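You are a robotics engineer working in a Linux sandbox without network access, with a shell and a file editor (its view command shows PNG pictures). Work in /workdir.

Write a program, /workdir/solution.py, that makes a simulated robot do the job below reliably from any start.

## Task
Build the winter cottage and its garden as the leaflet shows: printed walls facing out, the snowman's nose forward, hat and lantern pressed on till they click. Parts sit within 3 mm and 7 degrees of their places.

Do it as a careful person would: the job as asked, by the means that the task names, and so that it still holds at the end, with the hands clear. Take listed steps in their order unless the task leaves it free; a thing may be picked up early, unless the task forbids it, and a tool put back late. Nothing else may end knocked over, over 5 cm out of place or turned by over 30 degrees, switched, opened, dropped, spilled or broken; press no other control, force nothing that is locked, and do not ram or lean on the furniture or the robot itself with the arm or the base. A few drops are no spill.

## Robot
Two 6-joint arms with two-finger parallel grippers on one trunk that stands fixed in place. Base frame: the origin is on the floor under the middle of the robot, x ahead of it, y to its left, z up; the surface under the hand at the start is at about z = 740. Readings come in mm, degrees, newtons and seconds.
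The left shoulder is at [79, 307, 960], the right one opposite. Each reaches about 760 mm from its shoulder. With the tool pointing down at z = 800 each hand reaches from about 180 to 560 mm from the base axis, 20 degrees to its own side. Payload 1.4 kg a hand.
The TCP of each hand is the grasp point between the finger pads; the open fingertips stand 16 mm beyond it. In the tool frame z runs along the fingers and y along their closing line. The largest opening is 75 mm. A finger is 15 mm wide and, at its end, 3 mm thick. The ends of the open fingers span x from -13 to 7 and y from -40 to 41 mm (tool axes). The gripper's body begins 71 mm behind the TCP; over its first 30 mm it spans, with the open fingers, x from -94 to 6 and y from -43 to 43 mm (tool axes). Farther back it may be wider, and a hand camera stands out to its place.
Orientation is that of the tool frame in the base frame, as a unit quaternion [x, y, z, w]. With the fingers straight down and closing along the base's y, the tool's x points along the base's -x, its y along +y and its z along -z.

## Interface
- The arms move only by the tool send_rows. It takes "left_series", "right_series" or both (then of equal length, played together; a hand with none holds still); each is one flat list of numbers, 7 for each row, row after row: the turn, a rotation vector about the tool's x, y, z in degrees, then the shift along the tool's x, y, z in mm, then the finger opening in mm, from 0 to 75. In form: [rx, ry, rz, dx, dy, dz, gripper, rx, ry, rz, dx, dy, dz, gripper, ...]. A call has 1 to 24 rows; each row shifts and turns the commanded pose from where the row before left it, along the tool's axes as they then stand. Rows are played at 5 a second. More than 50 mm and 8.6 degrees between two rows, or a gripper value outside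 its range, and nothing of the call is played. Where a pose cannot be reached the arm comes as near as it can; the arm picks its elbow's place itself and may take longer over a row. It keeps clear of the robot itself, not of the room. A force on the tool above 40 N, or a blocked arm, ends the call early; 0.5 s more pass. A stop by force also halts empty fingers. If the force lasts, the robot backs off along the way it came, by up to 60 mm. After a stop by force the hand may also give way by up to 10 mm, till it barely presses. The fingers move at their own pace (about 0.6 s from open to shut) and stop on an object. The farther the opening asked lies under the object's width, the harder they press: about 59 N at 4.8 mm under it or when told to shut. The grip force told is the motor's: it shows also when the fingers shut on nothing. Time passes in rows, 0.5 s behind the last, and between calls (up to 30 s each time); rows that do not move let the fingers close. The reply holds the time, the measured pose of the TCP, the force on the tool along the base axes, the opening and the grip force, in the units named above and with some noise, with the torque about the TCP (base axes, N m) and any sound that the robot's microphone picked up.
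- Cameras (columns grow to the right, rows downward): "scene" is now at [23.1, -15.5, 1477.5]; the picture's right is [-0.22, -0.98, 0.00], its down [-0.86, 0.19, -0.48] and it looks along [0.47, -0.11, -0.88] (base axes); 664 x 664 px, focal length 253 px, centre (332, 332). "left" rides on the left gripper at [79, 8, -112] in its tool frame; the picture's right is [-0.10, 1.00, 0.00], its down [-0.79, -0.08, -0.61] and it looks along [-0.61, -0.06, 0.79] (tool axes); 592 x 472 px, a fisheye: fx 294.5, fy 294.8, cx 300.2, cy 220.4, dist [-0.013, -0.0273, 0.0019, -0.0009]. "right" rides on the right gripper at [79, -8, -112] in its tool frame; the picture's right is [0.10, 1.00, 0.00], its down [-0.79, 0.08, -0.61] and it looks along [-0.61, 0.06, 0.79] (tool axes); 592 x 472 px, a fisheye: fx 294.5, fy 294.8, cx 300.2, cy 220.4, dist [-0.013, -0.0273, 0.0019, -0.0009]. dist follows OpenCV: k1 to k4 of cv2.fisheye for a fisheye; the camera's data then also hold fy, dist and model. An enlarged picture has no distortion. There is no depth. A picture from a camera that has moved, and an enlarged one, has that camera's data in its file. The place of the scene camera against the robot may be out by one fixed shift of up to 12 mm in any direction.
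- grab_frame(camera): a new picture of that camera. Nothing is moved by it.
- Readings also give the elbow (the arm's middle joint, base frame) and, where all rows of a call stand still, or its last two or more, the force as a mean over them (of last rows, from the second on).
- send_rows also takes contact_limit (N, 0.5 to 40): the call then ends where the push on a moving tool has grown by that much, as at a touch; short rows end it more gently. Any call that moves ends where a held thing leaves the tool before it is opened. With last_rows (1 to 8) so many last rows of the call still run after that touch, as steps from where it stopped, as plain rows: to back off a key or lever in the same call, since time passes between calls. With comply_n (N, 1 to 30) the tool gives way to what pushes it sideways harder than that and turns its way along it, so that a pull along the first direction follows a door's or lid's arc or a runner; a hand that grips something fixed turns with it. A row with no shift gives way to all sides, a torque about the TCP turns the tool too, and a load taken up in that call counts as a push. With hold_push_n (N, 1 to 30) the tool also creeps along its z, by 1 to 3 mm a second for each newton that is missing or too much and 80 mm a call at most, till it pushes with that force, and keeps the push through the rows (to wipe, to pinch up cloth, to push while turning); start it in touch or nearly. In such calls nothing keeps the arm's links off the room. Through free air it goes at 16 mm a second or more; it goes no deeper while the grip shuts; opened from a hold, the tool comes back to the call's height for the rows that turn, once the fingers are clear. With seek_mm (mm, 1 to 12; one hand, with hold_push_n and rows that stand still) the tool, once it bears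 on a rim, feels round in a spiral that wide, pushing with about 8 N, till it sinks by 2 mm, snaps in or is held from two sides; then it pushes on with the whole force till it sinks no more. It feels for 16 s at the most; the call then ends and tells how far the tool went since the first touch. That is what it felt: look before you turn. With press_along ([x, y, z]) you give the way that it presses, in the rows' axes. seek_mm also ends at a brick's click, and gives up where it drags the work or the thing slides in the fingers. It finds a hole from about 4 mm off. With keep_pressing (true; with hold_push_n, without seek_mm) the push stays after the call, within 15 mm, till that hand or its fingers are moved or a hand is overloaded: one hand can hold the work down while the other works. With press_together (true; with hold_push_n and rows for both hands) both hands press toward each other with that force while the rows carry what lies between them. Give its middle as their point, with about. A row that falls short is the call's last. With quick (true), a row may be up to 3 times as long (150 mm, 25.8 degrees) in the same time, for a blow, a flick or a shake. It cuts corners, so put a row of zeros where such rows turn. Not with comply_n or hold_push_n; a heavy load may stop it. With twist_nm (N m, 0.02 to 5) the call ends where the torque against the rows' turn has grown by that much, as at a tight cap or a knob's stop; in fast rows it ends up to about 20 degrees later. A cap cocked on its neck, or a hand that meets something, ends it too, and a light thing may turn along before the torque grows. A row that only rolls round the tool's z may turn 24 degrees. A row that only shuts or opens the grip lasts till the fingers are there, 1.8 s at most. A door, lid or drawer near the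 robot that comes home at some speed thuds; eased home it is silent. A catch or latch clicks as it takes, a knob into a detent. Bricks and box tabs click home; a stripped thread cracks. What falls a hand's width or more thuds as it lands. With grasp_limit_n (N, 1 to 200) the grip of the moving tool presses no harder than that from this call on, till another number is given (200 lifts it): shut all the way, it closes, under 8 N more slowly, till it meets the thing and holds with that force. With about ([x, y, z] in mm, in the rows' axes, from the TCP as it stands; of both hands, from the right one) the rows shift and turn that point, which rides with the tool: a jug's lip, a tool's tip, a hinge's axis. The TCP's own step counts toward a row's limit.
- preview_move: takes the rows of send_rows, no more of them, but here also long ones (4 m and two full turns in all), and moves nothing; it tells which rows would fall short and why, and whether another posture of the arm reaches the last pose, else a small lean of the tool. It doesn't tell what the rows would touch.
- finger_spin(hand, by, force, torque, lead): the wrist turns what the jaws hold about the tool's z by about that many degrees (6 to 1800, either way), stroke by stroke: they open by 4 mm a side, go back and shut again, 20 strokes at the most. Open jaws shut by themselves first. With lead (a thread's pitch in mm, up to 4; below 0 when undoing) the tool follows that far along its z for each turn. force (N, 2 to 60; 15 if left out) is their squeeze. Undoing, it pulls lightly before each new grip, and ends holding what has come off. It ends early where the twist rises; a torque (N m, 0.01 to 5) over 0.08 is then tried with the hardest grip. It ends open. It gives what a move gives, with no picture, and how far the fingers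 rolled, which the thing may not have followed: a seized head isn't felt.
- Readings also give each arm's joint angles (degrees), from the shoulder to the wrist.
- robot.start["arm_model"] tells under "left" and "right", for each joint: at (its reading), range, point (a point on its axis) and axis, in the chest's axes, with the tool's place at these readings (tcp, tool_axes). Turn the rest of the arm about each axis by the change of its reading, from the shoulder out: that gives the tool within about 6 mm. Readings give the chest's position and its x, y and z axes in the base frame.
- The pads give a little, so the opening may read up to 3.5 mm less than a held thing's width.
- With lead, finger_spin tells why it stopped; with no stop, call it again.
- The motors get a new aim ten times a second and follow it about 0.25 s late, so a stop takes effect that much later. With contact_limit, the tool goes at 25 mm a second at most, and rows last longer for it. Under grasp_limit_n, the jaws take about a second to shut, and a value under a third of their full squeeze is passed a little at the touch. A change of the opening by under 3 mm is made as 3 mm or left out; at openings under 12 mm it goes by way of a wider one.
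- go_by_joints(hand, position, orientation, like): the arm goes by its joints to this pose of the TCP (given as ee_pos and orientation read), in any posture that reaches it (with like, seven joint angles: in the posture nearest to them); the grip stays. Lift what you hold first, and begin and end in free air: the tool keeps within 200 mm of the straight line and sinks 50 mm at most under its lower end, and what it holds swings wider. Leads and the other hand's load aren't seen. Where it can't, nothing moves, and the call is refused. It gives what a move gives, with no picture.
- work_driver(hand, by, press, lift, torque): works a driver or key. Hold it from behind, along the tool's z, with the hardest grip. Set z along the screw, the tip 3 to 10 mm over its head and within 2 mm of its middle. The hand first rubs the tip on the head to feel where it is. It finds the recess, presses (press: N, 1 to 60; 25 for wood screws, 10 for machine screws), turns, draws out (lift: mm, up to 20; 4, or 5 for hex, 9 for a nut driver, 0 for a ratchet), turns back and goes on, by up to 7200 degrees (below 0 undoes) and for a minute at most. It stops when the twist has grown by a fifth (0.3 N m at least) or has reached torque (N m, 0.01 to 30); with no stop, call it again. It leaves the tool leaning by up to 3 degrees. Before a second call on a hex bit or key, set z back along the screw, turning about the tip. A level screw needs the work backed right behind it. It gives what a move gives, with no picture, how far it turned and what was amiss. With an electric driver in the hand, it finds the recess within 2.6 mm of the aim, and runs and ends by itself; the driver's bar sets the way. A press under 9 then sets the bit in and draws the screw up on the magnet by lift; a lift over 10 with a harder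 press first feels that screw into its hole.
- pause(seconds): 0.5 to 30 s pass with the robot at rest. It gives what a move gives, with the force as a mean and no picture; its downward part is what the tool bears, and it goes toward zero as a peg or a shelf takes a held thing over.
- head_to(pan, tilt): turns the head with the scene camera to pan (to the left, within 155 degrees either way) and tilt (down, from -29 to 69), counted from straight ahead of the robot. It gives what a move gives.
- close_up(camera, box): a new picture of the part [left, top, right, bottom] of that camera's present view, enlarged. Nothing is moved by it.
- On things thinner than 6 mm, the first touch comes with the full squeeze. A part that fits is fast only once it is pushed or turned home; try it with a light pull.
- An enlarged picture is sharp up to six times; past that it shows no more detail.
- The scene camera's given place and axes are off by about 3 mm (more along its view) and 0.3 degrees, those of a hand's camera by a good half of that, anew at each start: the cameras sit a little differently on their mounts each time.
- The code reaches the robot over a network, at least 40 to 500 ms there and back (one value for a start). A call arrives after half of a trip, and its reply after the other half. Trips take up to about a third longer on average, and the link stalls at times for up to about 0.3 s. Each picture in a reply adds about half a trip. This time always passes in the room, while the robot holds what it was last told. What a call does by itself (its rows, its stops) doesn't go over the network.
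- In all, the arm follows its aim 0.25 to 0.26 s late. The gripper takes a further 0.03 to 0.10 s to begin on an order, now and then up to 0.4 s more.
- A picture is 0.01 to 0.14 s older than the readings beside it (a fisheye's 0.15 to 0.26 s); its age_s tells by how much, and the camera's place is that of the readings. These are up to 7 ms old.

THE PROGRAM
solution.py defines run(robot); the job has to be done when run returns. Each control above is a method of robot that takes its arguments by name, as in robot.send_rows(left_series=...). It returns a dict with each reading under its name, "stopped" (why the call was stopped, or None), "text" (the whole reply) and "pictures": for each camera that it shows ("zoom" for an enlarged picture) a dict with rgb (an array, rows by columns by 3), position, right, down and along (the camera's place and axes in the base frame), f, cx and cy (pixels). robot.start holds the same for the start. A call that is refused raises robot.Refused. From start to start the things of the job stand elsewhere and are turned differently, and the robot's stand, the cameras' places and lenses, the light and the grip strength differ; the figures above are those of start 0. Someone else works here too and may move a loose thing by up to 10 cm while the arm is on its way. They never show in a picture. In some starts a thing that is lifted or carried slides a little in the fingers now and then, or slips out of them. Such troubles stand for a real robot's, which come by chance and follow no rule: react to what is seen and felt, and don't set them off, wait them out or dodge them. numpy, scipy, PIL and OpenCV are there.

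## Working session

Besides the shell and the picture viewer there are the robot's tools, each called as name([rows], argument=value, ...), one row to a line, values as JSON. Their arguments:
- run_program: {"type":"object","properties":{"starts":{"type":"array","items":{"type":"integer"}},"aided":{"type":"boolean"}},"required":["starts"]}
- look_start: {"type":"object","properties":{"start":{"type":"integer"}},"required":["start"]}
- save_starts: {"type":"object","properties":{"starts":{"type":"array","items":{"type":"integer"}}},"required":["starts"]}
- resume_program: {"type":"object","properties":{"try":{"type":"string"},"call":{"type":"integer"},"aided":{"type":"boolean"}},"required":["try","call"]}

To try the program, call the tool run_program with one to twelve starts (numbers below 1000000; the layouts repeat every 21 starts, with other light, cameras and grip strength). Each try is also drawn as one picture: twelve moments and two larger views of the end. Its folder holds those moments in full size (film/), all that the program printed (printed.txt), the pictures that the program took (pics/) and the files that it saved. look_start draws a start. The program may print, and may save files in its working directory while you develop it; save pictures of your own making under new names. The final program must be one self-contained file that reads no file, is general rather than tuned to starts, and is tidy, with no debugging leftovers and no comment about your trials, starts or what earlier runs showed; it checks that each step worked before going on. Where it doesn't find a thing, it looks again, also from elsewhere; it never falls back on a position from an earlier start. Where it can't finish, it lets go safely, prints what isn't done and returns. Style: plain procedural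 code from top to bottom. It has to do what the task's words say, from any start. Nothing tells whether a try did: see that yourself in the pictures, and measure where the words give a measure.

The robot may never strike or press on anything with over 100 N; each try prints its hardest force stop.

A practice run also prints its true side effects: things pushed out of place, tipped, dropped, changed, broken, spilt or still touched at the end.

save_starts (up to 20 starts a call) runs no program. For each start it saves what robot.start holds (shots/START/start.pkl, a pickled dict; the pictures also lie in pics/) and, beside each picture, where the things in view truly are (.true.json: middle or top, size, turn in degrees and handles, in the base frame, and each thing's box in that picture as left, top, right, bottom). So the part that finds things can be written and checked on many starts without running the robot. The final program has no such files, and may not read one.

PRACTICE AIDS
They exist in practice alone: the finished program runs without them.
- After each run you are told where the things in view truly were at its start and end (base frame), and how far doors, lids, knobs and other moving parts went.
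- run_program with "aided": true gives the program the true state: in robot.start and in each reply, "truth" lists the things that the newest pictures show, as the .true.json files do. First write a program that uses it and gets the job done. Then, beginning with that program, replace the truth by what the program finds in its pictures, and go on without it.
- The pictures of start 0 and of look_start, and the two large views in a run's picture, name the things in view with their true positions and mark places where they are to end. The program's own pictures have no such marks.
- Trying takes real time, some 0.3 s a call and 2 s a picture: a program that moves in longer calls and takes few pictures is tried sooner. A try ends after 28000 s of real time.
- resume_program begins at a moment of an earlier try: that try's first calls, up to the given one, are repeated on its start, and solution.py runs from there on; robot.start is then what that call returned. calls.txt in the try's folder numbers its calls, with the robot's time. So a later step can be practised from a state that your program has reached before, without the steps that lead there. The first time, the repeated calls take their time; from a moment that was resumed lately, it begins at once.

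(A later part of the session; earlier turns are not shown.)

```bash
cd /workdir/dev; cat shapes.py vis.py
```

```text
# ---------------------------------------------------------------- the kit

SLOTS = {"door": (0, 0.5, 0), "back": (0, 69.5, 180), "left": (-38.5, 35, -90), "right": (38.5, 35, 90),
         "front left": (-68, -76, 0), "front right": (68, -76, 0),
         "far left": (-117, -34, -90), "far right": (117, -34, 90)}
HOLES = {"green tree": (-94, 56), "teal tree": (94, 56), "gold tree": (-78, -16), "lamp post": (-38, -38),
         "snowman body": (70, -34)}
GATE = [(-23, -76), (23, -76)]
RECESS = (0, 35)
RACK_SLOTS = [(x, y) for x in (-52, 52) for y in (-60, -20, 20, 60)]
HOLDER_HOLES = [(-60, 55), (0, 55), (60, 55), (-60, -5), (0, -5)]
HOLDER_POSTS = [(-60, -59), (0, -59)]


def paint(form, material, x0, x1, y0, y1, z0, z1):
    inside = ((form["skin"][:, :3] >= (x0, y0, z0)) & (form["skin"][:, :3] <= (x1, y1, z1))).all(1)
    form["materials"] = np.where(inside, material, form["materials"])


def base_shape():
    marks = [loop_marks(rectangle(0, 0, 260, 180, 0), 6, 1), circle_marks(18.7, 0, RECESS, 3, -1)]
    for x, y, angle in SLOTS.values():
        marks.append(loop_marks(rectangle(x, y, *((3.6, 41) if angle % 180 else (41, 3.6)), 0), 3, -1))
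    marks += [circle_marks(9.5, 0, hole, 2.5, -1) for hole in HOLES.values()]
    marks += [loop_marks(rectangle(x, y, 13, 13, 0), 2.5, -1) for x, y in GATE]
    form = shape([(box(-130, 130, -90, 90, -18, 0), "")], marks, step=7)
    paint(form, "snow", -129, 129, -89, 89, -1, 1)
    paint(form, "", -45, 45, -82, 75, -1, 1)
    for x, y in HOLES.values():
        paint(form, "", x - 11, x + 11, y - 11, y + 11, -1, 1)
        paint(form, "hole", x - 6, x + 6, y - 6, y + 6, -1, 1)
    return form


def rack_shape():
    marks = [loop_marks(rectangle(0, 0, 190, 160, 0), 6)]
    return shape([(box(-95, 95, -80, 80, -16, 0), "")], marks, step=7)


def holder_shape():
    marks = [loop_marks(rectangle(0, 0, 170, 160, 0), 6)] + [circle_marks(9.5, 0, c, 2.5, -1) for c in HOLDER_HOLES]
    return shape([(box(-85, 85, -80, 80, -12, 0), "")], marks, step=7)


def leaflet_shape():
    sheet = rectangle(0, 148.5, 420, 297, 0)
    corners = apply(pose(turn("x", 60)), sheet)
    marks = loop_marks(sheet, 8, 1) @ np.kron(np.eye(3), turn("x", 60).T)
    return whole([solid(np.vstack([corners, corners * (1, 0, 0) + (0, 190, 0)]))], [marks], [], None, [])


def upright(outline, y):
    return [(x, y, z) for x, z in outline]


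def flat_shape(outlines, edge, material, prints=()):
    """A part of 3 mm board with a tab: convex outlines, the outer edge, and printed fields on the face toward -y."""
    tab = [(-20, 0), (-20, -10), (20, -10), (20, 0)]
    pieces = [(np.array(upright(o, -1.5) + upright(o, 1.5), float), material) for o in list(outlines) + [tab]]
    marks = [loop_marks(upright(edge + tab, y)) for y in (-1.5, 1.5)]
    marks += [line_marks((x, -1.5, z), (x, 1.5, z), 1.0, trim=0.3) for x, z in edge + tab[1:3]]
    for _, x0, x1, z0, z1 in prints:
        marks.append(loop_marks(upright([(x0, z0), (x1, z0), (x1, z1), (x0, z1)], -1.5)))
    form = shape(pieces, marks)
    if prints:
        paint(form, "blue", -39, 39, -2, -1.4, 1, 97)
    for colour, x0, x1, z0, z1 in prints:
        paint(form, "", x0 - 2, x1 + 2, -2, -1.4, z0 - 2, z1 + 2)
        paint(form, colour, x0 + 3, x1 - 3, -2, -1.4, z0 + 3, z1 - 3)
    return form


def wall_shape(outline, prints):
    return flat_shape([outline], outline, "", prints)


def fence_shape():
    pickets = [[(x + 4, 0), (x + 4, 26.5), (x, 30.5), (x - 4, 26.5), (x - 4, 0)] for x in range(30, -31, -12)]
    rails = [[(-34, z0), (34, z0), (34, z1), (-34, z1)] for z0, z1 in ((0, 7), (16, 21))]
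    edge = [(34, 0)]
    for picket in pickets:
        edge += [(picket[0][0], 21)] + picket[1:4] + [(picket[4][0], 21)]
    return flat_shape(pickets + rails, edge + [(-34, 0)], "white")


def roof_shape():
    pieces, marks = [(box(-9, 9, -9, 9, 44, 75), "")], []
    for s in (-1, 1):
        section = [(0, 53.1), (51 * s, 2.1), (48.9 * s, 0), (0, 48.9)]
        pieces.append((np.array(upright(section, -46) + upright(section, 46)), "purple"))
        marks += [line_marks((x, -46, z), (x, 46, z)) for x, z in section[1:3]]
        marks += [line_marks(*upright(ends, y)) for y in (-46, 46) for ends in (section[:2], section[2:])]
        marks += [line_marks((9 * s, y, 45), (9 * s, y, 75)) for y in (-9, 9)]
    form = shape(pieces, marks + [loop_marks(rectangle(0, 0, 18, 18, 75))], step=4)
    paint(form, "", -16, 16, -47, 47, 0, 76)
    paint(form, "white", -7, 7, -45, -10, 46, 54)
    paint(form, "white", -7, 7, 10, 45, 46, 54)
    form["materials"][form["skin"][:, 5] < 0.3] = ""
    return form


def ball(r, centre, z0, z1, height=None):
    """Profile of a ball between two heights."""
    a = np.linspace(*np.arcsin(np.clip((np.array([z0, z1]) - centre) / (height or r), -0.995, 0.995)), 8)
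    return list(zip(r * np.cos(a), centre + (height or r) * np.sin(a)))


def tube(r, z0, z1):
    return [(r, z0), (r, z1)]


def tree_shape(colour, radius, height):
    cone = [(radius - 1.2, 17), (radius - 0.2, 22), (5.4, height - 11), (0.5, height)]
    return turned_shape([(tube(9, 0, 13), ""), (tube(5, 13, 17), ""), (cone, colour)],
                        [(9, 0), (9, 13), (radius - 1.2, 17)], step=2.5)


def head_shape():
    nose = apply(pose(turn("x", 90), (0, 0, 8.3)), np.vstack([ring(2.2, 10.5, 8), ring(0.5, 17, 8)]))
    marks = [line_marks((2.1 * s, -11, 8.3), (0.5 * s, -17, 8.3), 0.5) for s in (-1, 1)]
    for s in (-1, 1):
        eye = pose(turn("z", 24 * s) @ turn("x", 71), (0, 0, 8.5))
        rim = circle_marks(1.25, 11.15, bright=-1)
        marks.append(np.hstack([apply(eye, rim[:, :3]), rim[:, 3:] @ np.kron(np.eye(2), eye[:3, :3].T)]))
    form = turned_shape([(ball(11, 8.5, 0, 17), "white")], [(7, 17), (2.4, 17)], [(nose, "orange")], marks, 1.0)
    paint(form, "", -3.5, 3.5, -3.5, 3.5, -1, 18)
    for x in (-4.2, 4.2):
        paint(form, "black", x - 0.7, x + 0.7, -12, -5, 11.4, 12.8)
    paint(form, "black", -1.6, 1.6, -1.6, 1.6, -1, 18)
    return form


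def gate_post_shape():
    marks = [loop_marks(rectangle(0, 0, 12, 12, z), 1.5) for z in (0, 44)]
    marks += [line_marks((x, y, 0), (x, y, 44)) for x in (-6, 6) for y in (-6, 6)]
    return turned_shape([(ball(4.5, 48, 44, 52.5), "white")], [], [(box(-6, 6, -6, 6, 0, 44), "red")], marks)


def kit_shapes():
    gable = [(40, 0), (40, 58), (0, 98), (-40, 58), (-40, 0)]
    side = [(32.5, 0), (32.5, 56.5), (-32.5, 56.5), (-32.5, 0)]
    return {
        "base": base_shape(), "rack": rack_shape(), "holder": holder_shape(), "leaflet": leaflet_shape(),
        "door gable": wall_shape(gable, [("red", -13.5, 13.5, 0.5, 45)]),
        "window gable": wall_shape(gable, [("yellow", -31, -7, 17, 45), ("yellow", 7, 31, 17, 45)]),
        "side wall": wall_shape(side, [("yellow", -14.5, 14.5, 16, 44)]),
        "fence": fence_shape(), "roof": roof_shape(), "gate post": gate_post_shape(), "snowman head": head_shape(),
        "green tree": tree_shape("green", 16, 97), "teal tree": tree_shape("teal", 14, 79),
        "gold tree": tree_shape("gold", 12, 61),
        "tea light": turned_shape([(tube(18, 0, 17), "white"), ([(2, 17), (4, 24), (3, 30), (0.5, 36)], "orange")],
                                  [(18, 0), (18, 17)]),
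        "snowman body": turned_shape([(tube(9, 0, 13), "white"), (ball(14.3, 25.5, 13, 37), "white"),
                                      (tube(9.6, 37, 39.5), "red"), (tube(2, 39.5, 63.5), "")],
                                     [(9, 0), (9.6, 37), (9.6, 39.5), (2, 63.5)]),
        "lamp post": turned_shape([(tube(9, 0, 13), "black"), ([(5.2, 13), (5.2, 25), (3.3, 30)], "black"),
                                   (tube(3.3, 30, 62), "black"), (tube(4.7, 62, 64.5), "black"),
                                   (tube(2, 64.5, 70), "black")], [(9, 0), (9, 13), (4.7, 62), (4.7, 64.5), (2, 70)]),
        "hat": turned_shape([(tube(10.5, 0, 1.6), "black"), ([(6.6, 1.6), (7, 13.5)], "black")],
                            [(10.5, 0), (10.5, 1.6), (7, 13.5)], step=1.5),
        "lantern": turned_shape([(tube(7, 0, 9), "yellow"), ([(7, 9), (7.8, 14)], "yellow"),
                                 ([(8.8, 14), (8.8, 15), (1.5, 21)], "black")], [(7, 0), (3, 0), (7.8, 14), (8.8, 14)], step=1.5)}


def finger_corners(sign, opening):
    tip = [(16, -3, 3), (-4, -22, 6), (-30, -46, 13)]
    root = [(-30, -46, 13), (-52, -94, 23), (-70, -94, 23)]
    return [np.array([(x, sign * (opening / 2 + y), z) for z, back, thick in rows for x in (back, 7)
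                      for y in (0, thick)], float) for rows in (tip, root)]


def hand_shape(hand, opening):
    y = 8 * SIDE[hand]
    pieces = finger_corners(-1, opening) + finger_corners(1, opening)
    pieces += [box(-94, 6, -43, 43, -88, -66), np.vstack([ring(30, z, 8, (-44, 0)) for z in (-145, -88)]),
               box(-20, 72, y - 8, y + 8, -128, -117)]
    return whole([solid(corners) for corners in pieces], [], [], None, [])


# ---------------------------------------------------------------- pictures

def make_view(picture):
    """A picture with its camera: T holds the camera's right, down, along and place."""
    axes = np.array([picture["right"], picture["down"], picture["along"]], float).T
    rgb = np.asarray(picture["rgb"], np.float32)
    return {"T": pose(Rotation.from_matrix(axes).as_matrix(), picture["position"]), "rgb": rgb, "f": picture["f"],
            "fy": picture.get("fy", picture["f"]), "cx": picture["cx"], "cy": picture["cy"],
            "dist": picture["dist"] if picture.get("model") == "fisheye" else None}


def project(view, points):
    x, y, z = np.moveaxis(apply(inv(view["T"]), points), -1, 0)
    if view["dist"] is None:
        scale = 1 / np.maximum(z, 1.0)
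    else:
        r = np.maximum(np.hypot(x, y), 1e-9)
        t = np.minimum(np.arctan2(r, z), 1.5)
        k = view["dist"]
        scale = t * (1 + t * t * (k[0] + t * t * (k[1] + t * t * (k[2] + t * t * k[3])))) / r
    return np.stack([view["cx"] + view["f"] * x * scale, view["cy"] + view["fy"] * y * scale], -1) - PIXEL_CENTRE


def in_picture(view, uv, margin=3):
    height, width = view["rgb"].shape[:2]
    ok = (uv[..., 0] > margin) & (uv[..., 0] < width - 1 - margin) & (uv[..., 1] > margin)
    ok &= uv[..., 1] < height - 1 - margin
    if view["dist"] is not None:
        ok &= np.hypot(uv[..., 0] - view["cx"], uv[..., 1] - view["cy"]) < 285
    return ok


def sample(image, uv):
    uv = np.asarray(uv, np.float32)
    return cv2.remap(image, uv[..., 0], uv[..., 1], cv2.INTER_LINEAR, borderMode=cv2.BORDER_REPLICATE)


def shifted(T, pivot, twist):
    """The pose T, shifted by twist[:3] and turned by twist[3:] about the pivot."""
    R = rot(twist[3:])
    return pose(R, pivot + twist[:3] - R @ pivot) @ T


def spread(shift, degrees, R=np.eye(3)):
    """Covariance of a pose that is unsure by these mm and degrees along the axes R."""
    cov = np.zeros((6, 6))
    cov[:3, :3] = R @ np.diag(np.broadcast_to(shift, 3) ** 2.0) @ R.T
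    cov[3:, 3:] = R @ np.diag(np.radians(np.broadcast_to(degrees, 3)) ** 2) @ R.T
    return cov


def picture_edges(view, marks, pivot):
    """Where the edge points fall in the picture, their normals, and how they move with a twist about the pivot."""
    uv = project(view, marks[:, :3])
    flow = np.stack([project(view, marks[:, :3] + 0.1 * e) - uv for e in np.eye(3)], 2) * 10
    tangent = np.einsum("nij,nj->ni", flow, marks[:, 3:6])
    length = np.linalg.norm(tangent, axis=1)
    scale = np.linalg.norm(flow, axis=(1, 2)) / np.sqrt(2)
    normal = np.stack([-tangent[:, 1], tangent[:, 0]], 1) / np.maximum(length, 1e-9)[:, None]
    side = np.sign(np.einsum("ni,nij,nj->n", normal, flow, marks[:, 6:]))
    normal[side < 0] *= -1
    motion = np.concatenate([flow, np.cross((marks[:, :3] - pivot)[:, None, :], flow)], 2)
    ok = in_picture(view, uv) & (length > 0.25 * scale)
    return {"uv": uv[ok], "normal": normal[ok], "signed": side[ok] != 0, "motion": motion[ok], "scale": scale[ok]}


def edge_maps(rgb, shrink):
    """Edge strength (0 to 1) across 8 directions, then of a rise in brightness along 16."""
    tone = np.log(cv2.GaussianBlur(rgb, (0, 0), 0.7) + 30)
    tone = cv2.resize(tone, None, fx=1 / shrink, fy=1 / shrink, interpolation=cv2.INTER_AREA)
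    tone = cv2.transform(tone, 2.2 * np.eye(3) - 0.4)
    gx, gy = (cv2.Sobel(tone, cv2.CV_32F, *d, scale=0.25) for d in ((1, 0), (0, 1)))
    xx, xy, yy, lx, ly = (cv2.transform(a, np.full((1, 3), 1 / 3)) for a in (gx * gx, gx * gy, gy * gy, gx, gy))
    maps = []
    for k in range(24):
        c, s = float(np.cos(k * np.pi / 8)), float(np.sin(k * np.pi / 8))
        along = np.sqrt(np.abs(s * s * xx - 2 * c * s * xy + c * c * yy))
        if k < 8:
            e = np.maximum(np.sqrt(np.abs(c * c * xx + 2 * c * s * xy + s * s * yy)) - along, 0)
        else:
            e = np.maximum(-c * lx - s * ly - along, 0)
        maps.append(cv2.GaussianBlur(e * e / (e * e + (0.1 if k < 8 else 0.25) ** 2), (0, 0), 0.8))
    return np.array(maps)


def coarse_search(views, edges, cov):
    """The twist within the covariance that lays most edge points on edges of the pictures."""
    rng = np.random.default_rng(0)
    sizes, axes = np.linalg.eigh(cov)
    root = axes * np.sqrt(sizes.clip(0))
    parts = []
    for view, e in zip(views, edges):
        if len(e["uv"]) < 5:
            continue
        keep = rng.permutation(len(e["uv"]))[:220]
        k = np.round(np.arctan2(e["normal"][keep, 1], e["normal"][keep, 0]) * 8 / np.pi).astype(int)
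        motion = (e["motion"][keep] @ root).astype(np.float32)
        reach = np.sqrt((motion ** 2).sum((1, 2)).mean())
        low = np.maximum(e["uv"].min(0) - 3 * reach - 16, 0).astype(int)
        high = (e["uv"].max(0) + 3 * reach + 16).astype(int)
        parts.append((view["rgb"][low[1]:high[1], low[0]:high[0]], (e["uv"][keep] - low).astype(np.float32), motion,
                      np.where(e["signed"][keep], 8 + k % 16, k % 8), reach, {}))
    if not parts:
        return np.zeros(6)
    width, best = 1.0, np.zeros((1, 6))
    for count in (2500, 900, 600, 500, 400):
        tries = best[rng.integers(len(best), size=count)] + width * rng.standard_normal((count, 6))
        tries[:len(best)] = best
        score = -0.006 * (tries ** 2).sum(1)
        for rgb, uv, motion, channel, reach, maps in parts:
            least = np.log2(max(rgb.shape) / 450)
            shrink = int(2 ** np.clip(np.round(max(least, np.log2(reach * width / 3.5 + 1e-6))), 0, 3))
            if shrink not in maps:
                maps[shrink] = edge_maps(rgb, shrink)
            at = (uv[:, :, None] + motion @ tries.T.astype(np.float32) + 0.5) / shrink
            u = np.clip(at[:, 0].astype(int), 0, maps[shrink].shape[2] - 1)
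            v = np.clip(at[:, 1].astype(int), 0, maps[shrink].shape[1] - 1)
            score += maps[shrink][channel[:, None], v, u].sum(0) / sum(len(p[1]) for p in parts)
        best = tries[np.argsort(-score)[:max(4, count // 80)]]
        width *= 0.42
    return root @ best[0]


def nearest_edges(view, e, reach):
    """For each edge point, the distance along its normal to the best edge within reach, and that edge's strength."""
    steps = np.arange(-np.ceil(reach) - 1.5, np.ceil(reach) + 1.6, 0.5)
    along = e["normal"][:, ::-1] * [1, -1]
    line = e["uv"][:, None] + steps[None, :, None] * e["normal"][:, None]
    profile = sum(sample(view["rgb"], line + t * along[:, None]) for t in (-1, 0, 1)) / 3
    profile = gaussian_filter1d(profile, 1.2, axis=1, mode="nearest")
    rise = (profile[:, 2:] - profile[:, :-2]) / (profile.mean(1, keepdims=True) + 30)
    strength = np.where(e["signed"][:, None], np.maximum(rise.mean(2), 0), np.sqrt(rise.mean(2) ** 2 + 5 * rise.var(2)))
    steps = steps[1:-1]
    peak = (strength[:, 1:-1] >= strength[:, :-2]) & (strength[:, 1:-1] > strength[:, 2:])
    worth = peak * strength[:, 1:-1] / (strength[:, 1:-1] + 0.06) * np.exp(-0.5 * (steps[1:-1] / (0.8 * reach)) ** 2)
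    k = worth.argmax(1) + 1
    a, b, c = (strength[np.arange(len(k)), k + d] for d in (-1, 0, 1))
    offset = steps[k] + 0.25 * (a - c) / np.minimum(a - 2 * b + c, -1e-9)
    return np.clip(offset, -reach - 1, reach + 1), np.where(worth.max(1) > 0, b, 0)


def fit(views, find_marks, T, pivot, cov, search=True):
    """Fits edges to pictures, starting at pose T with the covariance cov about the pivot.

    find_marks(view, T) gives the visible edge points. Returns the pose, its covariance and the share of points on edges.
    """
    pivot = np.asarray(pivot, float)
    twist = np.zeros(6)
    if search:
        edges = [picture_edges(view, find_marks(view, T), pivot) for view in views]
        twist = coarse_search(views, edges, cov)
    prior = np.linalg.inv(cov + 1e-12 * np.eye(6))
    for reach in (4, 3, 2.5, 2, 2):
        now = shifted(T, pivot, twist)
        rows, offsets, weights, units = [np.zeros((0, 6))], [[]], [[]], [[]]
        for view in views:
            e = picture_edges(view, find_marks(view, now), pivot + twist[:3])
            if len(e["uv"]) < 5:
                continue
            unit = max(1.0, 0.22 * np.median(e["scale"]))
            offset, strength = nearest_edges(view, e, reach * unit)
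            rows.append(np.einsum("ni,nij->nj", e["normal"], e["motion"]) / unit)
            offsets.append(offset / unit)
            weights.append(strength ** 2 / (strength ** 2 + np.where(e["signed"], 0.05, 0.02) ** 2))
            units.append(np.full(len(offset), min(1.0, 150 / len(offset))))
        rows, offsets, weights, units = np.vstack(rows), np.hstack(offsets), np.hstack(weights), np.hstack(units)
        step = np.zeros(6)
        for _ in range(4):
            left = offsets - rows @ step
            w = units * weights / (1 + (left / (0.25 * reach)) ** 2) ** 2
            info = rows.T @ (w[:, None] * rows) + prior
            step = np.linalg.solve(info, rows.T @ (w * offsets) - prior @ twist)
        twist = twist + step
    share = float(np.mean(weights * (np.abs(offsets - rows @ step) < 1.0))) if len(rows) else 0.0
    return {"T": shifted(T, pivot, twist), "cov": np.linalg.inv(info), "share": share, "count": len(rows),
            "twist": twist, "surprise": float(np.sqrt(twist @ prior @ twist))}


def mosaic(views):
    """Joins enlarged pictures, taken from one place, into one view."""
    f = max(view["f"] for view in views)
    spans = np.array([(np.array([[0, 0], view["rgb"].shape[1::-1]]) - (view["cx"], view["cy"])) * f / view["f"]
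                      for view in views])
    low = np.floor(spans[:, 0].min(0))
    size = tuple(int(n) for n in spans[:, 1].max(0) - low)
    rgb = np.zeros(size[::-1] + (3,), np.float32)
    for view, span in zip(views, spans):
        k = f / view["f"]
        shift = span[0] - low + (k - 1) * PIXEL_CENTRE
        cv2.warpAffine(view["rgb"], np.array([[k, 0, shift[0]], [0, k, shift[1]]]), size, rgb, cv2.INTER_LINEAR,
                       cv2.BORDER_TRANSPARENT)
    return {"T": views[0]["T"], "rgb": rgb, "f": f, "fy": f, "cx": -low[0], "cy": -low[1], "dist": None}
```

```bash
cd /workdir/dev; cat find.py survey.py dev.py e15.py build.py
```

```text
# ---------------------------------------------------------------- finding things by their colours

COLOURS = {  # log of red and of blue over green, and of brightness, against the table's wood; then their spreads
    "black": (-0.12, 0.23, -1.15, 0.09, 0.13, 0.6), "blue": (-0.4, 0.39, -0.45, 0.12, 0.11, 0.45),
    "gold": (0.04, -0.35, -0.29, 0.06, 0.11, 0.35), "green": (-0.38, -0.03, -0.72, 0.11, 0.11, 0.45),
    "hole": (-0.06, 0.12, -0.8, 0.12, 0.16, 0.5), "orange": (0.35, -0.45, -0.2, 0.2, 0.2, 0.45),
    "purple": (0.35, 0.71, -0.53, 0.12, 0.15, 0.45),
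    "red": (0.75, 0.2, -0.8, 0.22, 0.2, 0.6), "snow": (-0.18, 0.29, 0.62, 0.06, 0.07, 0.18),
    "teal": (-0.64, 0.24, -0.47, 0.14, 0.1, 0.45), "white": (-0.12, 0.2, 0.15, 0.08, 0.09, 0.55),
    "wood": (0, 0, -0.1, 0.06, 0.07, 0.4), "yellow": (0.07, -0.62, -0.2, 0.09, 0.2, 0.55)}
AREA = (150, 780, -580, 440)


def grid(x0, x1, y0, y1, step, z=0.0):
    x, y = np.meshgrid(np.arange(x0, x1 + 0.01, step), np.arange(y0, y1 + 0.01, step), indexing="ij")
    return np.stack([x, y, np.full(x.shape, float(z))], -1)


def wood_colour(view):
    uv = project(view, grid(220, 700, -480, 260, 5, TABLE))
    rgb = sample(view["rgb"], uv)[in_picture(view, uv)]
    wood = (rgb[:, 0] > 1.25 * rgb[:, 2]) & (rgb[:, 1] > 1.1 * rgb[:, 2]) & (rgb[:, 0] > rgb[:, 1]) & (rgb[:, 1] > 40)
    return np.median(rgb[wood], 0) if wood.sum() > 10 else np.array([148.0, 120, 88])


def likeness(view, points, materials):
    """How much the picture looks like the material at each point (0 to 1); points has two leading axes."""
    if "wood" not in view:
        view["wood"] = wood_colour(view)
    uv = project(view, points)
    tone = np.log((sample(view["rgb"], uv) + 10) / (view["wood"] + 10))
    hue = np.stack([tone[..., 0] - tone[..., 1], tone[..., 2] - tone[..., 1], tone.mean(-1)], -1)
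    colour = np.array([COLOURS[m] for m in materials])
    return in_picture(view, uv) / (1 + (((hue - colour[:, :3]) / colour[:, 3:]) ** 2).sum(-1) ** 2 / 16)


def colour_match(view, form, T, screens=(), shifts=np.zeros((1, 3))):
    """For each shift of the pose: how far the shape shows its colours, and how far they end at its outline."""
    rng = np.random.default_rng(0)
    eye = view["T"][:3, 3]
    local = apply(inv(T), eye)
    way = local - form["skin"][:, :3]
    way /= np.linalg.norm(way, axis=1, keepdims=True)
    facing = (way * form["skin"][:, 3:]).sum(1)
    picked = np.nonzero((form["materials"] != "") & (facing > rng.uniform(0.1, 0.9, len(facing))))[0]
    picked = np.hstack([rng.permutation(picked[form["materials"][picked] == material])[:200]
                        for material in np.unique(form["materials"])])
    picked = picked[~hidden(form["solids"], local, form["skin"][picked, :3], -0.4)]
    inner, way, materials = form["skin"][picked, :3], way[picked], form["materials"][picked]
    aside = np.cross(way, rng.standard_normal(way.shape))
    rim = 2.5 + 0.06 * form["radius"]
    outer = inner + 2 * rim * aside / np.linalg.norm(aside, axis=1, keepdims=True)
    beside = ~hidden(form["solids"], local, outer - 300 * way, 0.5 * rim)
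    inner, outer = apply(T, inner), apply(T, outer)
    seen = ~covered(screens, eye, inner) & in_picture(view, project(view, inner))
    if seen.sum() < max(6, 0.3 * len(seen)):
        return np.zeros(len(shifts))
    beside = rng.permutation(np.nonzero(beside & seen & ~covered(screens, eye, outer))[0])[:70]
    score, total = 0, 0
    for material in np.unique(materials[seen]):
        own = np.nonzero(seen & (materials == material))[0]
        weight = len(own) ** 0.3
        score = score + weight * likeness(view, inner[own[:60]] + shifts[:, None], [material]).mean(1)
        total += weight
    spill = likeness(view, outer[beside] + shifts[:, None], materials[beside]).mean(1) if len(beside) else 0.3
    return score / total * (1 - spill) * (0.6 + 0.4 * seen.mean())


def colour_spots(view, material, size, height, screens, count):
    """The places where a blob of this material and size shows best. height(points) is its level, or 0 to skip."""
    step = max(2.0, size / 5)
    points = grid(*AREA, step)
    points[..., 2] = height(points)
    image = np.where(points[..., 2] > 0, likeness(view, points, [material]), 0).astype(np.float32)
    image = cv2.GaussianBlur(image, (0, 0), 0.3 * size / step) - 0.6 * cv2.GaussianBlur(image, (0, 0), size / step)
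    peak = (image >= cv2.dilate(image, np.ones((2 * int(0.5 * size / step) + 1,) * 2))) & (image > 0.04)
    spots = points[peak][np.argsort(-image[peak])[:300]]
    return spots[~covered(screens, view["T"][:3, 3], spots)][:count]


def match_near(view, form, poses, reach, screens):
    """The best of these poses, each shifted by up to reach mm: (score, pose)."""
    shifts = grid(-reach, reach, -reach, reach, reach / 3).reshape(-1, 3)
    found = []
    for T in poses:
        scores = colour_match(view, form, T, screens, shifts)
        found.append((scores.max(), pose(None, shifts[scores.argmax()]) @ T))
    return max(found, key=lambda entry: entry[0])


def onto_spot(view, form, material, T, spot):
    """The pose T, shifted level till its patches of this material lie in the line of sight to the spot."""
    rows = form["skin"][form["materials"] == material]
    ray = spot - view["T"][:3, 3]
    weights = np.maximum(-rows[:, 3:] @ T[:3, :3].T @ ray, 1e-3)
    middle = apply(T, np.average(rows[:, :3], 0, weights))
    return pose(None, spot + ray * (middle[2] - spot[2]) / ray[2] - middle) @ T


def fit_shape(views, form, T, cov, screens=(), search=True):
    return fit(views, lambda view, now: visible_marks(form, now, view["T"][:3, 3], screens), T,
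               apply(T, form["centre"]), cov, search)


def heading(T):
    return np.degrees(np.arctan2(T[1, 0], T[0, 0]))


def find_board(view, form, material, size, anchor, z, yaws):
    """Finds a board, with what stands in it, by a blob of a material that lies at the anchor."""
    found = [(0.0, None)]
    for spot in colour_spots(view, material, size, lambda _: z + anchor[2], (), 5):
        poses = [pose(turn("z", yaw), spot) @ pose(None, -np.array(anchor, float)) for yaw in yaws]
        score, T = match_near(view, form, poses, 0.5 * size, ())
        found.append(match_near(view, form, [T @ pose(turn("z", a)) for a in (-6, -3, 0, 3, 6)], 0.15 * size, ()))
    return max(found, key=lambda entry: entry[0])


# ---------------------------------------------------------------- what stands where

BOARDS = {"base": 18, "rack": 16, "holder": 12}
HOLDER_DEPTH = 7
RESTS = {  # the telling colour, the size of its blob, and the ways a part may rest: its turn about x and about y
    "tea light": ("white", 36, [(0, 0), (0, 90), (0, 135)]),
    "roof": ("purple", 90, [(0, 0), (90, 0), (0, 135)]),
    "green tree": ("green", 34, [(0, 0), (0, 99)]), "teal tree": ("teal", 30, [(0, 0), (0, 99)]),
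    "gold tree": ("gold", 24, [(0, 0), (0, 102)]),
    "snowman body": ("red", 14, [(0, 0), (0, 77)]), "lamp post": ("black", 18, [(0, 0), (0, 92)]),
    "lantern": ("yellow", 14, [(0, 83), (0, 0)]),
    "snowman head": ("white", 22, [(0, 0), (0, 180), (0, 90), (-90, 0)]),
    "hat": ("black", 18, [(0, 0), (0, 180), (0, 106)]),
    "gate post": ("red", 20, [(0, 90), (0, 0)]), "fence": ("white", 40, [(90, 0), (-90, 0)]),
    "side wall": ("blue", 55, [(-90, 0)]), "door gable": ("blue", 70, [(-90, 0)]),
    "window gable": ("blue", 70, [(-90, 0)])}
BALLS = ("snowman head", "snowman body")
ROUND = ("tea light", "green tree", "teal tree", "gold tree", "snowman body", "lamp post", "lantern", "hat")


def add_thing(cell, name, kind, T, on=None):
    cell["things"][name] = {"kind": kind, "form": cell["forms"][kind], "T": T, "on": on, "done": False,
                            "failed takes": [], "failed puts": []}


def standing(cell, but=()):
    """The things whose place is known and that no hand holds."""
    return {name: thing for name, thing in cell["things"].items()
            if name not in but and thing["T"] is not None and thing["on"] not in SIDE}


def screens_of(cell, but=(), margin=1.0):
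    return [(thing["form"], thing["T"], -0.2 if name in BOARDS else margin)
            for name, thing in standing(cell, but).items()]


def ground(cell, points):
    """The height of the table or board under each point."""
    z = np.full(np.shape(points)[:-1], TABLE)
    for name, thing in standing(cell).items():
        if name in BOARDS:
            local = np.abs(apply(inv(thing["T"]), points)[..., :2])
            z = np.where((local < thing["form"]["corners"].max(0)[:2]).all(-1), thing["T"][2, 3], z)
    return z


def at_rest(form, R, z):
    return pose(R, (0, 0, z - (form["corners"] @ R[2]).min()))


def on_table(cell, view, spot, size, screens):
    """Whether a spot lies on the base or amid this table's wood, rather than on the leaflet or at a neighbour's."""
    if ground(cell, spot) > TABLE:
        return True
    around = ring(min(0.6 * size + 12, 50), spot[2], 36, spot[:2])
    around = around[~covered(screens, view["T"][:3, 3], around) & in_picture(view, project(view, around))]
    return size > 50 or len(around) > 8 and np.mean(likeness(view, around[None], ["wood"]) > 0.3) > 0.5


def find_part(cell, view, name, screens=()):
    """Looks for a part all over a view: (score, pose, what it stands in)."""
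    thing = cell["things"][name]
    form, (material, size, rests) = thing["form"], RESTS[thing["kind"]]
    screens = list(screens) + screens_of(cell, [name], 2.0)
    turns = [turn("x", a) @ turn("y", b) for a, b in rests]
    patch = form["skin"][form["materials"] == material, :3].mean(0)
    level = apply(at_rest(form, turns[0], 0), patch)[2]
    snow = TABLE + BOARDS["base"] if material == "white" else np.inf
    spots = colour_spots(view, material, size, lambda p: (ground(cell, p) + level) * (ground(cell, p) < snow), screens, 30)
    reach = max(size, form["radius"])
    found = []
    for spot in [spot for spot in spots if on_table(cell, view, spot, size, screens)][:4]:
        for R in turns:
            yaws = [0] if thing["kind"] in ROUND and abs(R[2, 2]) > 0.99 else range(0, 360, 20)
            start = at_rest(form, R, spot[2] - level)
            poses = [onto_spot(view, form, material, pose(turn("z", yaw)) @ start, spot) for yaw in yaws]
            score, T = match_near(view, form, poses, 0.25 * reach, screens)
            poses = [shifted(T, apply(T, form["centre"]), np.radians([0, 0, 0, 0, 0, a])) for a in (0, -7, 7)]
            score, T = match_near(view, form, poses[:len(yaws)], 0.08 * reach, screens)
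            T[2, 3] += ground(cell, apply(T, form["centre"])) + level - spot[2]
            found.append((score, T, None, 1.0 if R is turns[0] else 0.75))
    if thing["kind"] in HOLES:
        for x, y in HOLDER_HOLES:
            T = cell["things"]["holder"]["T"] @ pose(None, (x, y, -HOLDER_DEPTH))
            found.append(match_near(view, form, [T], 1.5, screens) + ("holder", 1.2))
    judged = [(0.0, None, None)]
    for score, T, on, habit in sorted(found, key=lambda entry: -entry[0] * entry[3])[:5]:
        if score > max(0.15, judged[0][0]):
            tilt = 0.2 if abs(T[2, 2]) > 0.99 else 2
            edges = fit_shape([view], form, T, spread((1.5, 1.5, 0.3), (tilt, tilt, 6)), screens)
            score = colour_match(view, form, edges["T"], screens)[0] * (0.2 + edges["share"]) * habit
            judged = sorted(judged + [(score, edges["T"], on)], key=lambda entry: -entry[0])
    return judged[0]


def find_base(cell, view):
    form = cell["forms"]["base"]
    score, T = find_board(view, form, "snow", 150, (0, 0, 0), TABLE + BOARDS["base"], range(0, 360, 10))
    if T is None:
        return None
    fits = [fit_shape([view], form, T @ pose(turn("z", a)), spread(8, (0.3, 0.3, 3))) for a in (0, 180)]
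    best = fit_shape([view], form, max(fits, key=lambda f: f["share"])["T"], spread(8, (0.3, 0.3, 1)), search=False)
    return best["T"] if best["share"] > 0.5 else None


def find_rack(cell, view):
    """Finds the rack, and tells the walls in it apart by their prints."""
    forms = cell["forms"]
    kinds = ["side wall", "side wall", "door gable", "window gable"] + ["fence"] * 4
    slots = [pose(None, (x, y, 0)) for x, y in RACK_SLOTS]
    filled = joined([(forms["rack"], np.eye(4))] + [(forms[kind], T) for kind, T in zip(kinds, slots)])
    score, T = find_board(view, filled, "blue", 100, (-52, 10, 35), TABLE + BOARDS["rack"], range(-140, -39, 10))
    if T is None:
        return
    T = fit_shape([view], filled, T, spread((5, 5, 0.3), (0.2, 0.2, 2)))["T"]
    add_thing(cell, "rack", "rack", T)
    for i, slot in enumerate(slots):
        if i < 4:
            screens = screens_of(cell)
            kinds[i] = max(WALLS, key=lambda kind: colour_match(view, forms[kind], T @ slot, screens)[0]
                           + 0.25 * (kind == kinds[i]))
        number = " %d" % kinds[:i + 1].count(kinds[i]) if kinds[i] in ("side wall", "fence") else ""
        add_thing(cell, kinds[i] + number, kinds[i], T @ slot, "rack")


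WALLS = ("side wall", "door gable", "window gable")


def find_holder(cell, view):
    forms = cell["forms"]
    holes = [pose(None, (x, y, -HOLDER_DEPTH)) for x, y in HOLDER_POSTS]
    filled = joined([(forms["holder"], np.eye(4))] + [(forms["gate post"], T) for T in holes])
    anchor = HOLDER_POSTS[0] + (18,)
    score, T = find_board(view, filled, "red", 20, anchor, TABLE + BOARDS["holder"], range(-170, -9, 8))
    if T is not None:
        T = fit_shape([view], filled, T, spread((2, 2, 0.3), (0.2, 0.2, 2.5)))["T"]
        add_thing(cell, "holder", "holder", T)
        for i, hole in enumerate(holes):
            add_thing(cell, "gate post %d" % (i + 1), "gate post", T @ hole, "holder")


def find_leaflet(cell, view):
    form, screens = cell["forms"]["leaflet"], screens_of(cell)
    back = apply(cell["things"]["base"]["T"], cell["forms"]["base"]["corners"])[:, 0].max()
    fits = [fit_shape([view], form, pose(turn("z", -93), (back + x, y, TABLE)), spread((25, 30, 0.5), (0.5, 0.5, 6)), screens)
            for x in (50, 120) for y in (-160, -90, -20, 50)]
    T = max(fits, key=lambda found: found["share"])["T"]
    add_thing(cell, "leaflet", "leaflet", fit_shape([view], form, T, spread((8, 8, 0.5), (0.5, 0.5, 2)), screens)["T"])


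# ---------------------------------------------------------------- DEV ONLY
import pickle, time, copy, sys, os
np.set_printoptions(precision=2, suppress=True, linewidth=200)
DEV = {"n": 0, "t": 0.0, "pics": 0, "truth": None, "log": []}


class Spy:
    def __init__(s, robot):
        s.robot = robot; s.Refused = robot.Refused; s.start = robot.start

    def __getattr__(s, name):
        f = getattr(s.robot, name)

        def call(**k):
            r = f(**k)
            DEV["n"] += 1
            DEV["pics"] += len(r.get("pictures", {}))
            DEV["t"] = r.get("t", DEV["t"])
            if r.get("truth"):
                DEV["truth"] = r["truth"]
                for t in r["truth"]:
                    if "garden base" in t["name"]: DEV["base"] = t
            DEV["last"] = r if "t" in r else DEV.get("last")
            if r.get("stopped"): say("STOPPED", r["stopped"])
            for line in r["text"].split("\n"):
                if any(w in line for w in ("sound", "click", "thud", "heard")): say("TEXT", line)
            return r
        return call


def say(*a):
    with open("log.txt", "a") as f: print("[%d %.0fs]" % (DEV["n"], DEV["t"]), *a, file=f)


def trace(tag, found, views, form, T, screens):
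    say("fit %-18s share %.2f n %d col %.2f surprise %.1f d" % (tag, found["share"], found["count"], found.get("colour", 0), found["surprise"]),
        found["twist"][:3].round(1), np.degrees(found["twist"][3:]).round(1), "sd", np.sqrt(np.diag(found["cov"])[:3]).round(2))
    versus(tag.replace("held ", ""), form, T)
    view = views[-1]
    im = view["rgb"].astype(np.uint8)[..., ::-1].copy()
    for u, v in project(view, visible_marks(form, T, view["T"][:3, 3], screens)[:, :3]):
        if 0 <= u < im.shape[1] - 1 and 0 <= v < im.shape[0] - 1: cv2.circle(im, (int(u * 8), int(v * 8)), 7, (0, 255, 0), -1, cv2.LINE_AA, 3)
    cv2.putText(im, "%d %s %.2f" % (DEV["n"], tag, found["share"]), (5, 22), 0, 0.7, (255, 0, 255), 2)
    cv2.imwrite("fit_%04d_%s.jpg" % (DEV["n"], tag.replace(" ", "_")), im, [cv2.IMWRITE_JPEG_QUALITY, 88])
    DEV["log"].append({"n": DEV["n"], "tag": tag, "T": T, "cam": view["T"], "share": found["share"], "pic": DEV["pics"], "screens": [(t[1], t[2]) for t in screens[-2:]]})


def true_frame():
    b = DEV["base"]
    B = DEV["cell"]["things"]["base"]["T"]
    yaw = b["yaw"] + ((heading(B) - b["yaw"] + 90) // 180) * 180
    if abs(heading(B) - yaw) < 0.6: yaw = heading(B)
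    return pose(turn("z", yaw), np.array(b["centre"]) + (0, 0, 9)) @ inv(B)


def versus(name, form, T):
    if "base" not in DEV or "cell" not in DEV: return
    T = true_frame() @ T
    c = apply(T, form["centre"])
    word = " ".join(w for w in name.split() if not w.isdigit()).replace(" tree", " paper tree")
    near = [t for t in DEV["truth"] if word in t["name"]]
    if not near: return
    t = min(near, key=lambda t: np.linalg.norm(c - t["centre"]))
    z = apply(T, form["corners"])[:, 2]
    say("vs", name, "true-mine", (t["centre"] - c).round(1), "tilt %d/%.0f" % (t["tilt"], np.degrees(np.arccos(min(1, T[2, 2])))),
        "yaw %d/%.0f" % (t["yaw"], heading(T)), "foot,top", (np.array(t["foot_top_z"]) - (z.min(), z.max())).round(1))


def trace_board(tag, found, arm, views, marks, pivot):
    say("fit %-18s share %.2f n %d surprise %.1f d" % (tag, found["share"], found["count"], found["surprise"]),
        found["twist"][:3].round(1), np.degrees(found["twist"][3:]).round(1))
    DEV["log"].append({"n": DEV["n"], "tag": "board " + tag, "hand": arm["hand"], "q": arm["q"], "way": arm["way"], "seat": arm["seat"], "holds": arm["holds"],
                       "cam": views[0]["T"], "T": found["T"], "cov": found["cov"], "pivot": pivot, "share": found["share"], "twist": found["twist"], "pic": DEV["pics"]})
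    if found["share"] > 0.7 and not SAVE_BASE: return
    view = views[0]
    im = view["rgb"].astype(np.uint8)[..., ::-1].copy()
    for u, v in project(view, marks(view, found["T"])[:, :3]):
        if 0 <= u < im.shape[1] - 1 and 0 <= v < im.shape[0] - 1: cv2.circle(im, (int(u * 8), int(v * 8)), 5, (0, 255, 0), -1, cv2.LINE_AA, 3)
    cv2.imwrite("fit_%04d_%s.jpg" % (DEV["n"], tag), im, [cv2.IMWRITE_JPEG_QUALITY, 88])


def trace_miss(arm, T):
    d = tool_pose(arm) @ inv(T)
    say("miss", (tool_pose(arm)[:3, 3] - T[:3, 3]).round(1), np.degrees(rotvec(d[:3, :3])).round(1))


def trace_inch(arm, miss):
    extra = ()
    if "asked" in arm: extra = ("asked", arm.pop("asked").round(2), "got", (arm["q"] - DEV["q0"]).round(2))
    DEV["q0"] = arm["q"]
    say("inch %.2f" % np.linalg.norm(miss), miss.round(1), *extra)


def checkpoint(cell, tag):
    DEV["cell"] = cell
    state = {k: v for k, v in cell.items() if k not in ("robot", "forms", "grips")}
    state["things"] = {n: {k: v for k, v in t.items() if k not in ("form", "relief")} for n, t in cell["things"].items()}
    state["arms"] = {h: dict(a, lens=dict(a["lens"], rgb=np.broadcast_to(0, a["lens"]["rgb"].shape).shape)) for h, a in cell["arms"].items()}
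    cell["robot"].pause(seconds=0.5)
    state["t"] = DEV["t"]
    pickle.dump(state, open("cp_%d.pkl" % DEV["n"], "wb"))
    pickle.dump(DEV["log"], open("fits.pkl", "wb"))
    say("CHECKPOINT", tag, "cpu %.0f" % time.process_time(), "MB", __import__("resource").getrusage(0).ru_maxrss // 1024)


def restore(robot, path, n):
    cell = pickle.load(open(path, "rb"))
    cell.update(robot=robot, forms=kit_shapes(), grips={})
    for t in cell["things"].values(): t["form"] = cell["forms"][t["kind"]]
    for a in cell["arms"].values(): a["lens"]["rgb"] = np.zeros(a["lens"]["rgb"], np.uint8)
    DEV["n"] = n
    DEV["cell"] = cell
    return cell


def truth(word):
    return [{k: t[k] for k in ("name", "centre", "yaw", "tilt", "foot_top_z")} for t in DEV["truth"] or [] if word in t["name"]]


def which_start(robot):
    d = pickle.load(open("/workdir/dev/starts.pkl", "rb"))
    v = robot.start["right_ee_pos"] + robot.start["left_ee_pos"] + robot.start["head pan, tilt"]
    return min(d, key=lambda i: np.abs(np.array(d[i]) - v).sum())


def run(robot):
    import traceback
    try:
        experiment(Spy(robot))
    except Exception:
        say("CRASH", traceback.format_exc().split("solution.py")[-1][:400])
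        open("crash.txt", "w").write(traceback.format_exc())

def experiment(robot):
    if RESUME:
        cell = restore(robot, *RESUME)
    else:
        cell = begin(robot)
        survey(cell)
        for arm in cell["arms"].values():
            calibrate(cell, arm)
            park(cell, arm)
    for name, on, place in building_steps():
        if cell["things"][name]["done"]: continue
        if on != "base" and not cell["things"][on]["done"]: continue
        checkpoint(cell, name)
        ok = install(cell, name, on, place)
        cell["things"][name]["done"] = ok
        say("RESULT", name, ok)
    for arm in cell["arms"].values():
        park(cell, arm)
    checkpoint(cell, "end")
import sys,glob
# build.py experiment.py [run_folder call]
parts=['head','kin','geo','vis','shapes','find','survey','arm','room','plan','look','act','dev']
s=''.join(open('/workdir/dev/%s.py'%p).read() for p in parts)
s+='\nSAVE_BASE = %s\n'%('-b' in sys.argv)
a=[x for x in sys.argv[1:] if not x.startswith('-')]
s+='RESUME = %r\n'%(('/workdir/runs/%s/cp_%s.pkl'%(a[1],a[2]),int(a[2])) if len(a)>1 else None,)
s+=open('/workdir/dev/'+a[0]).read()
compile(s,'solution.py','exec')
open('/workdir/solution.py','w').write(s)
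```

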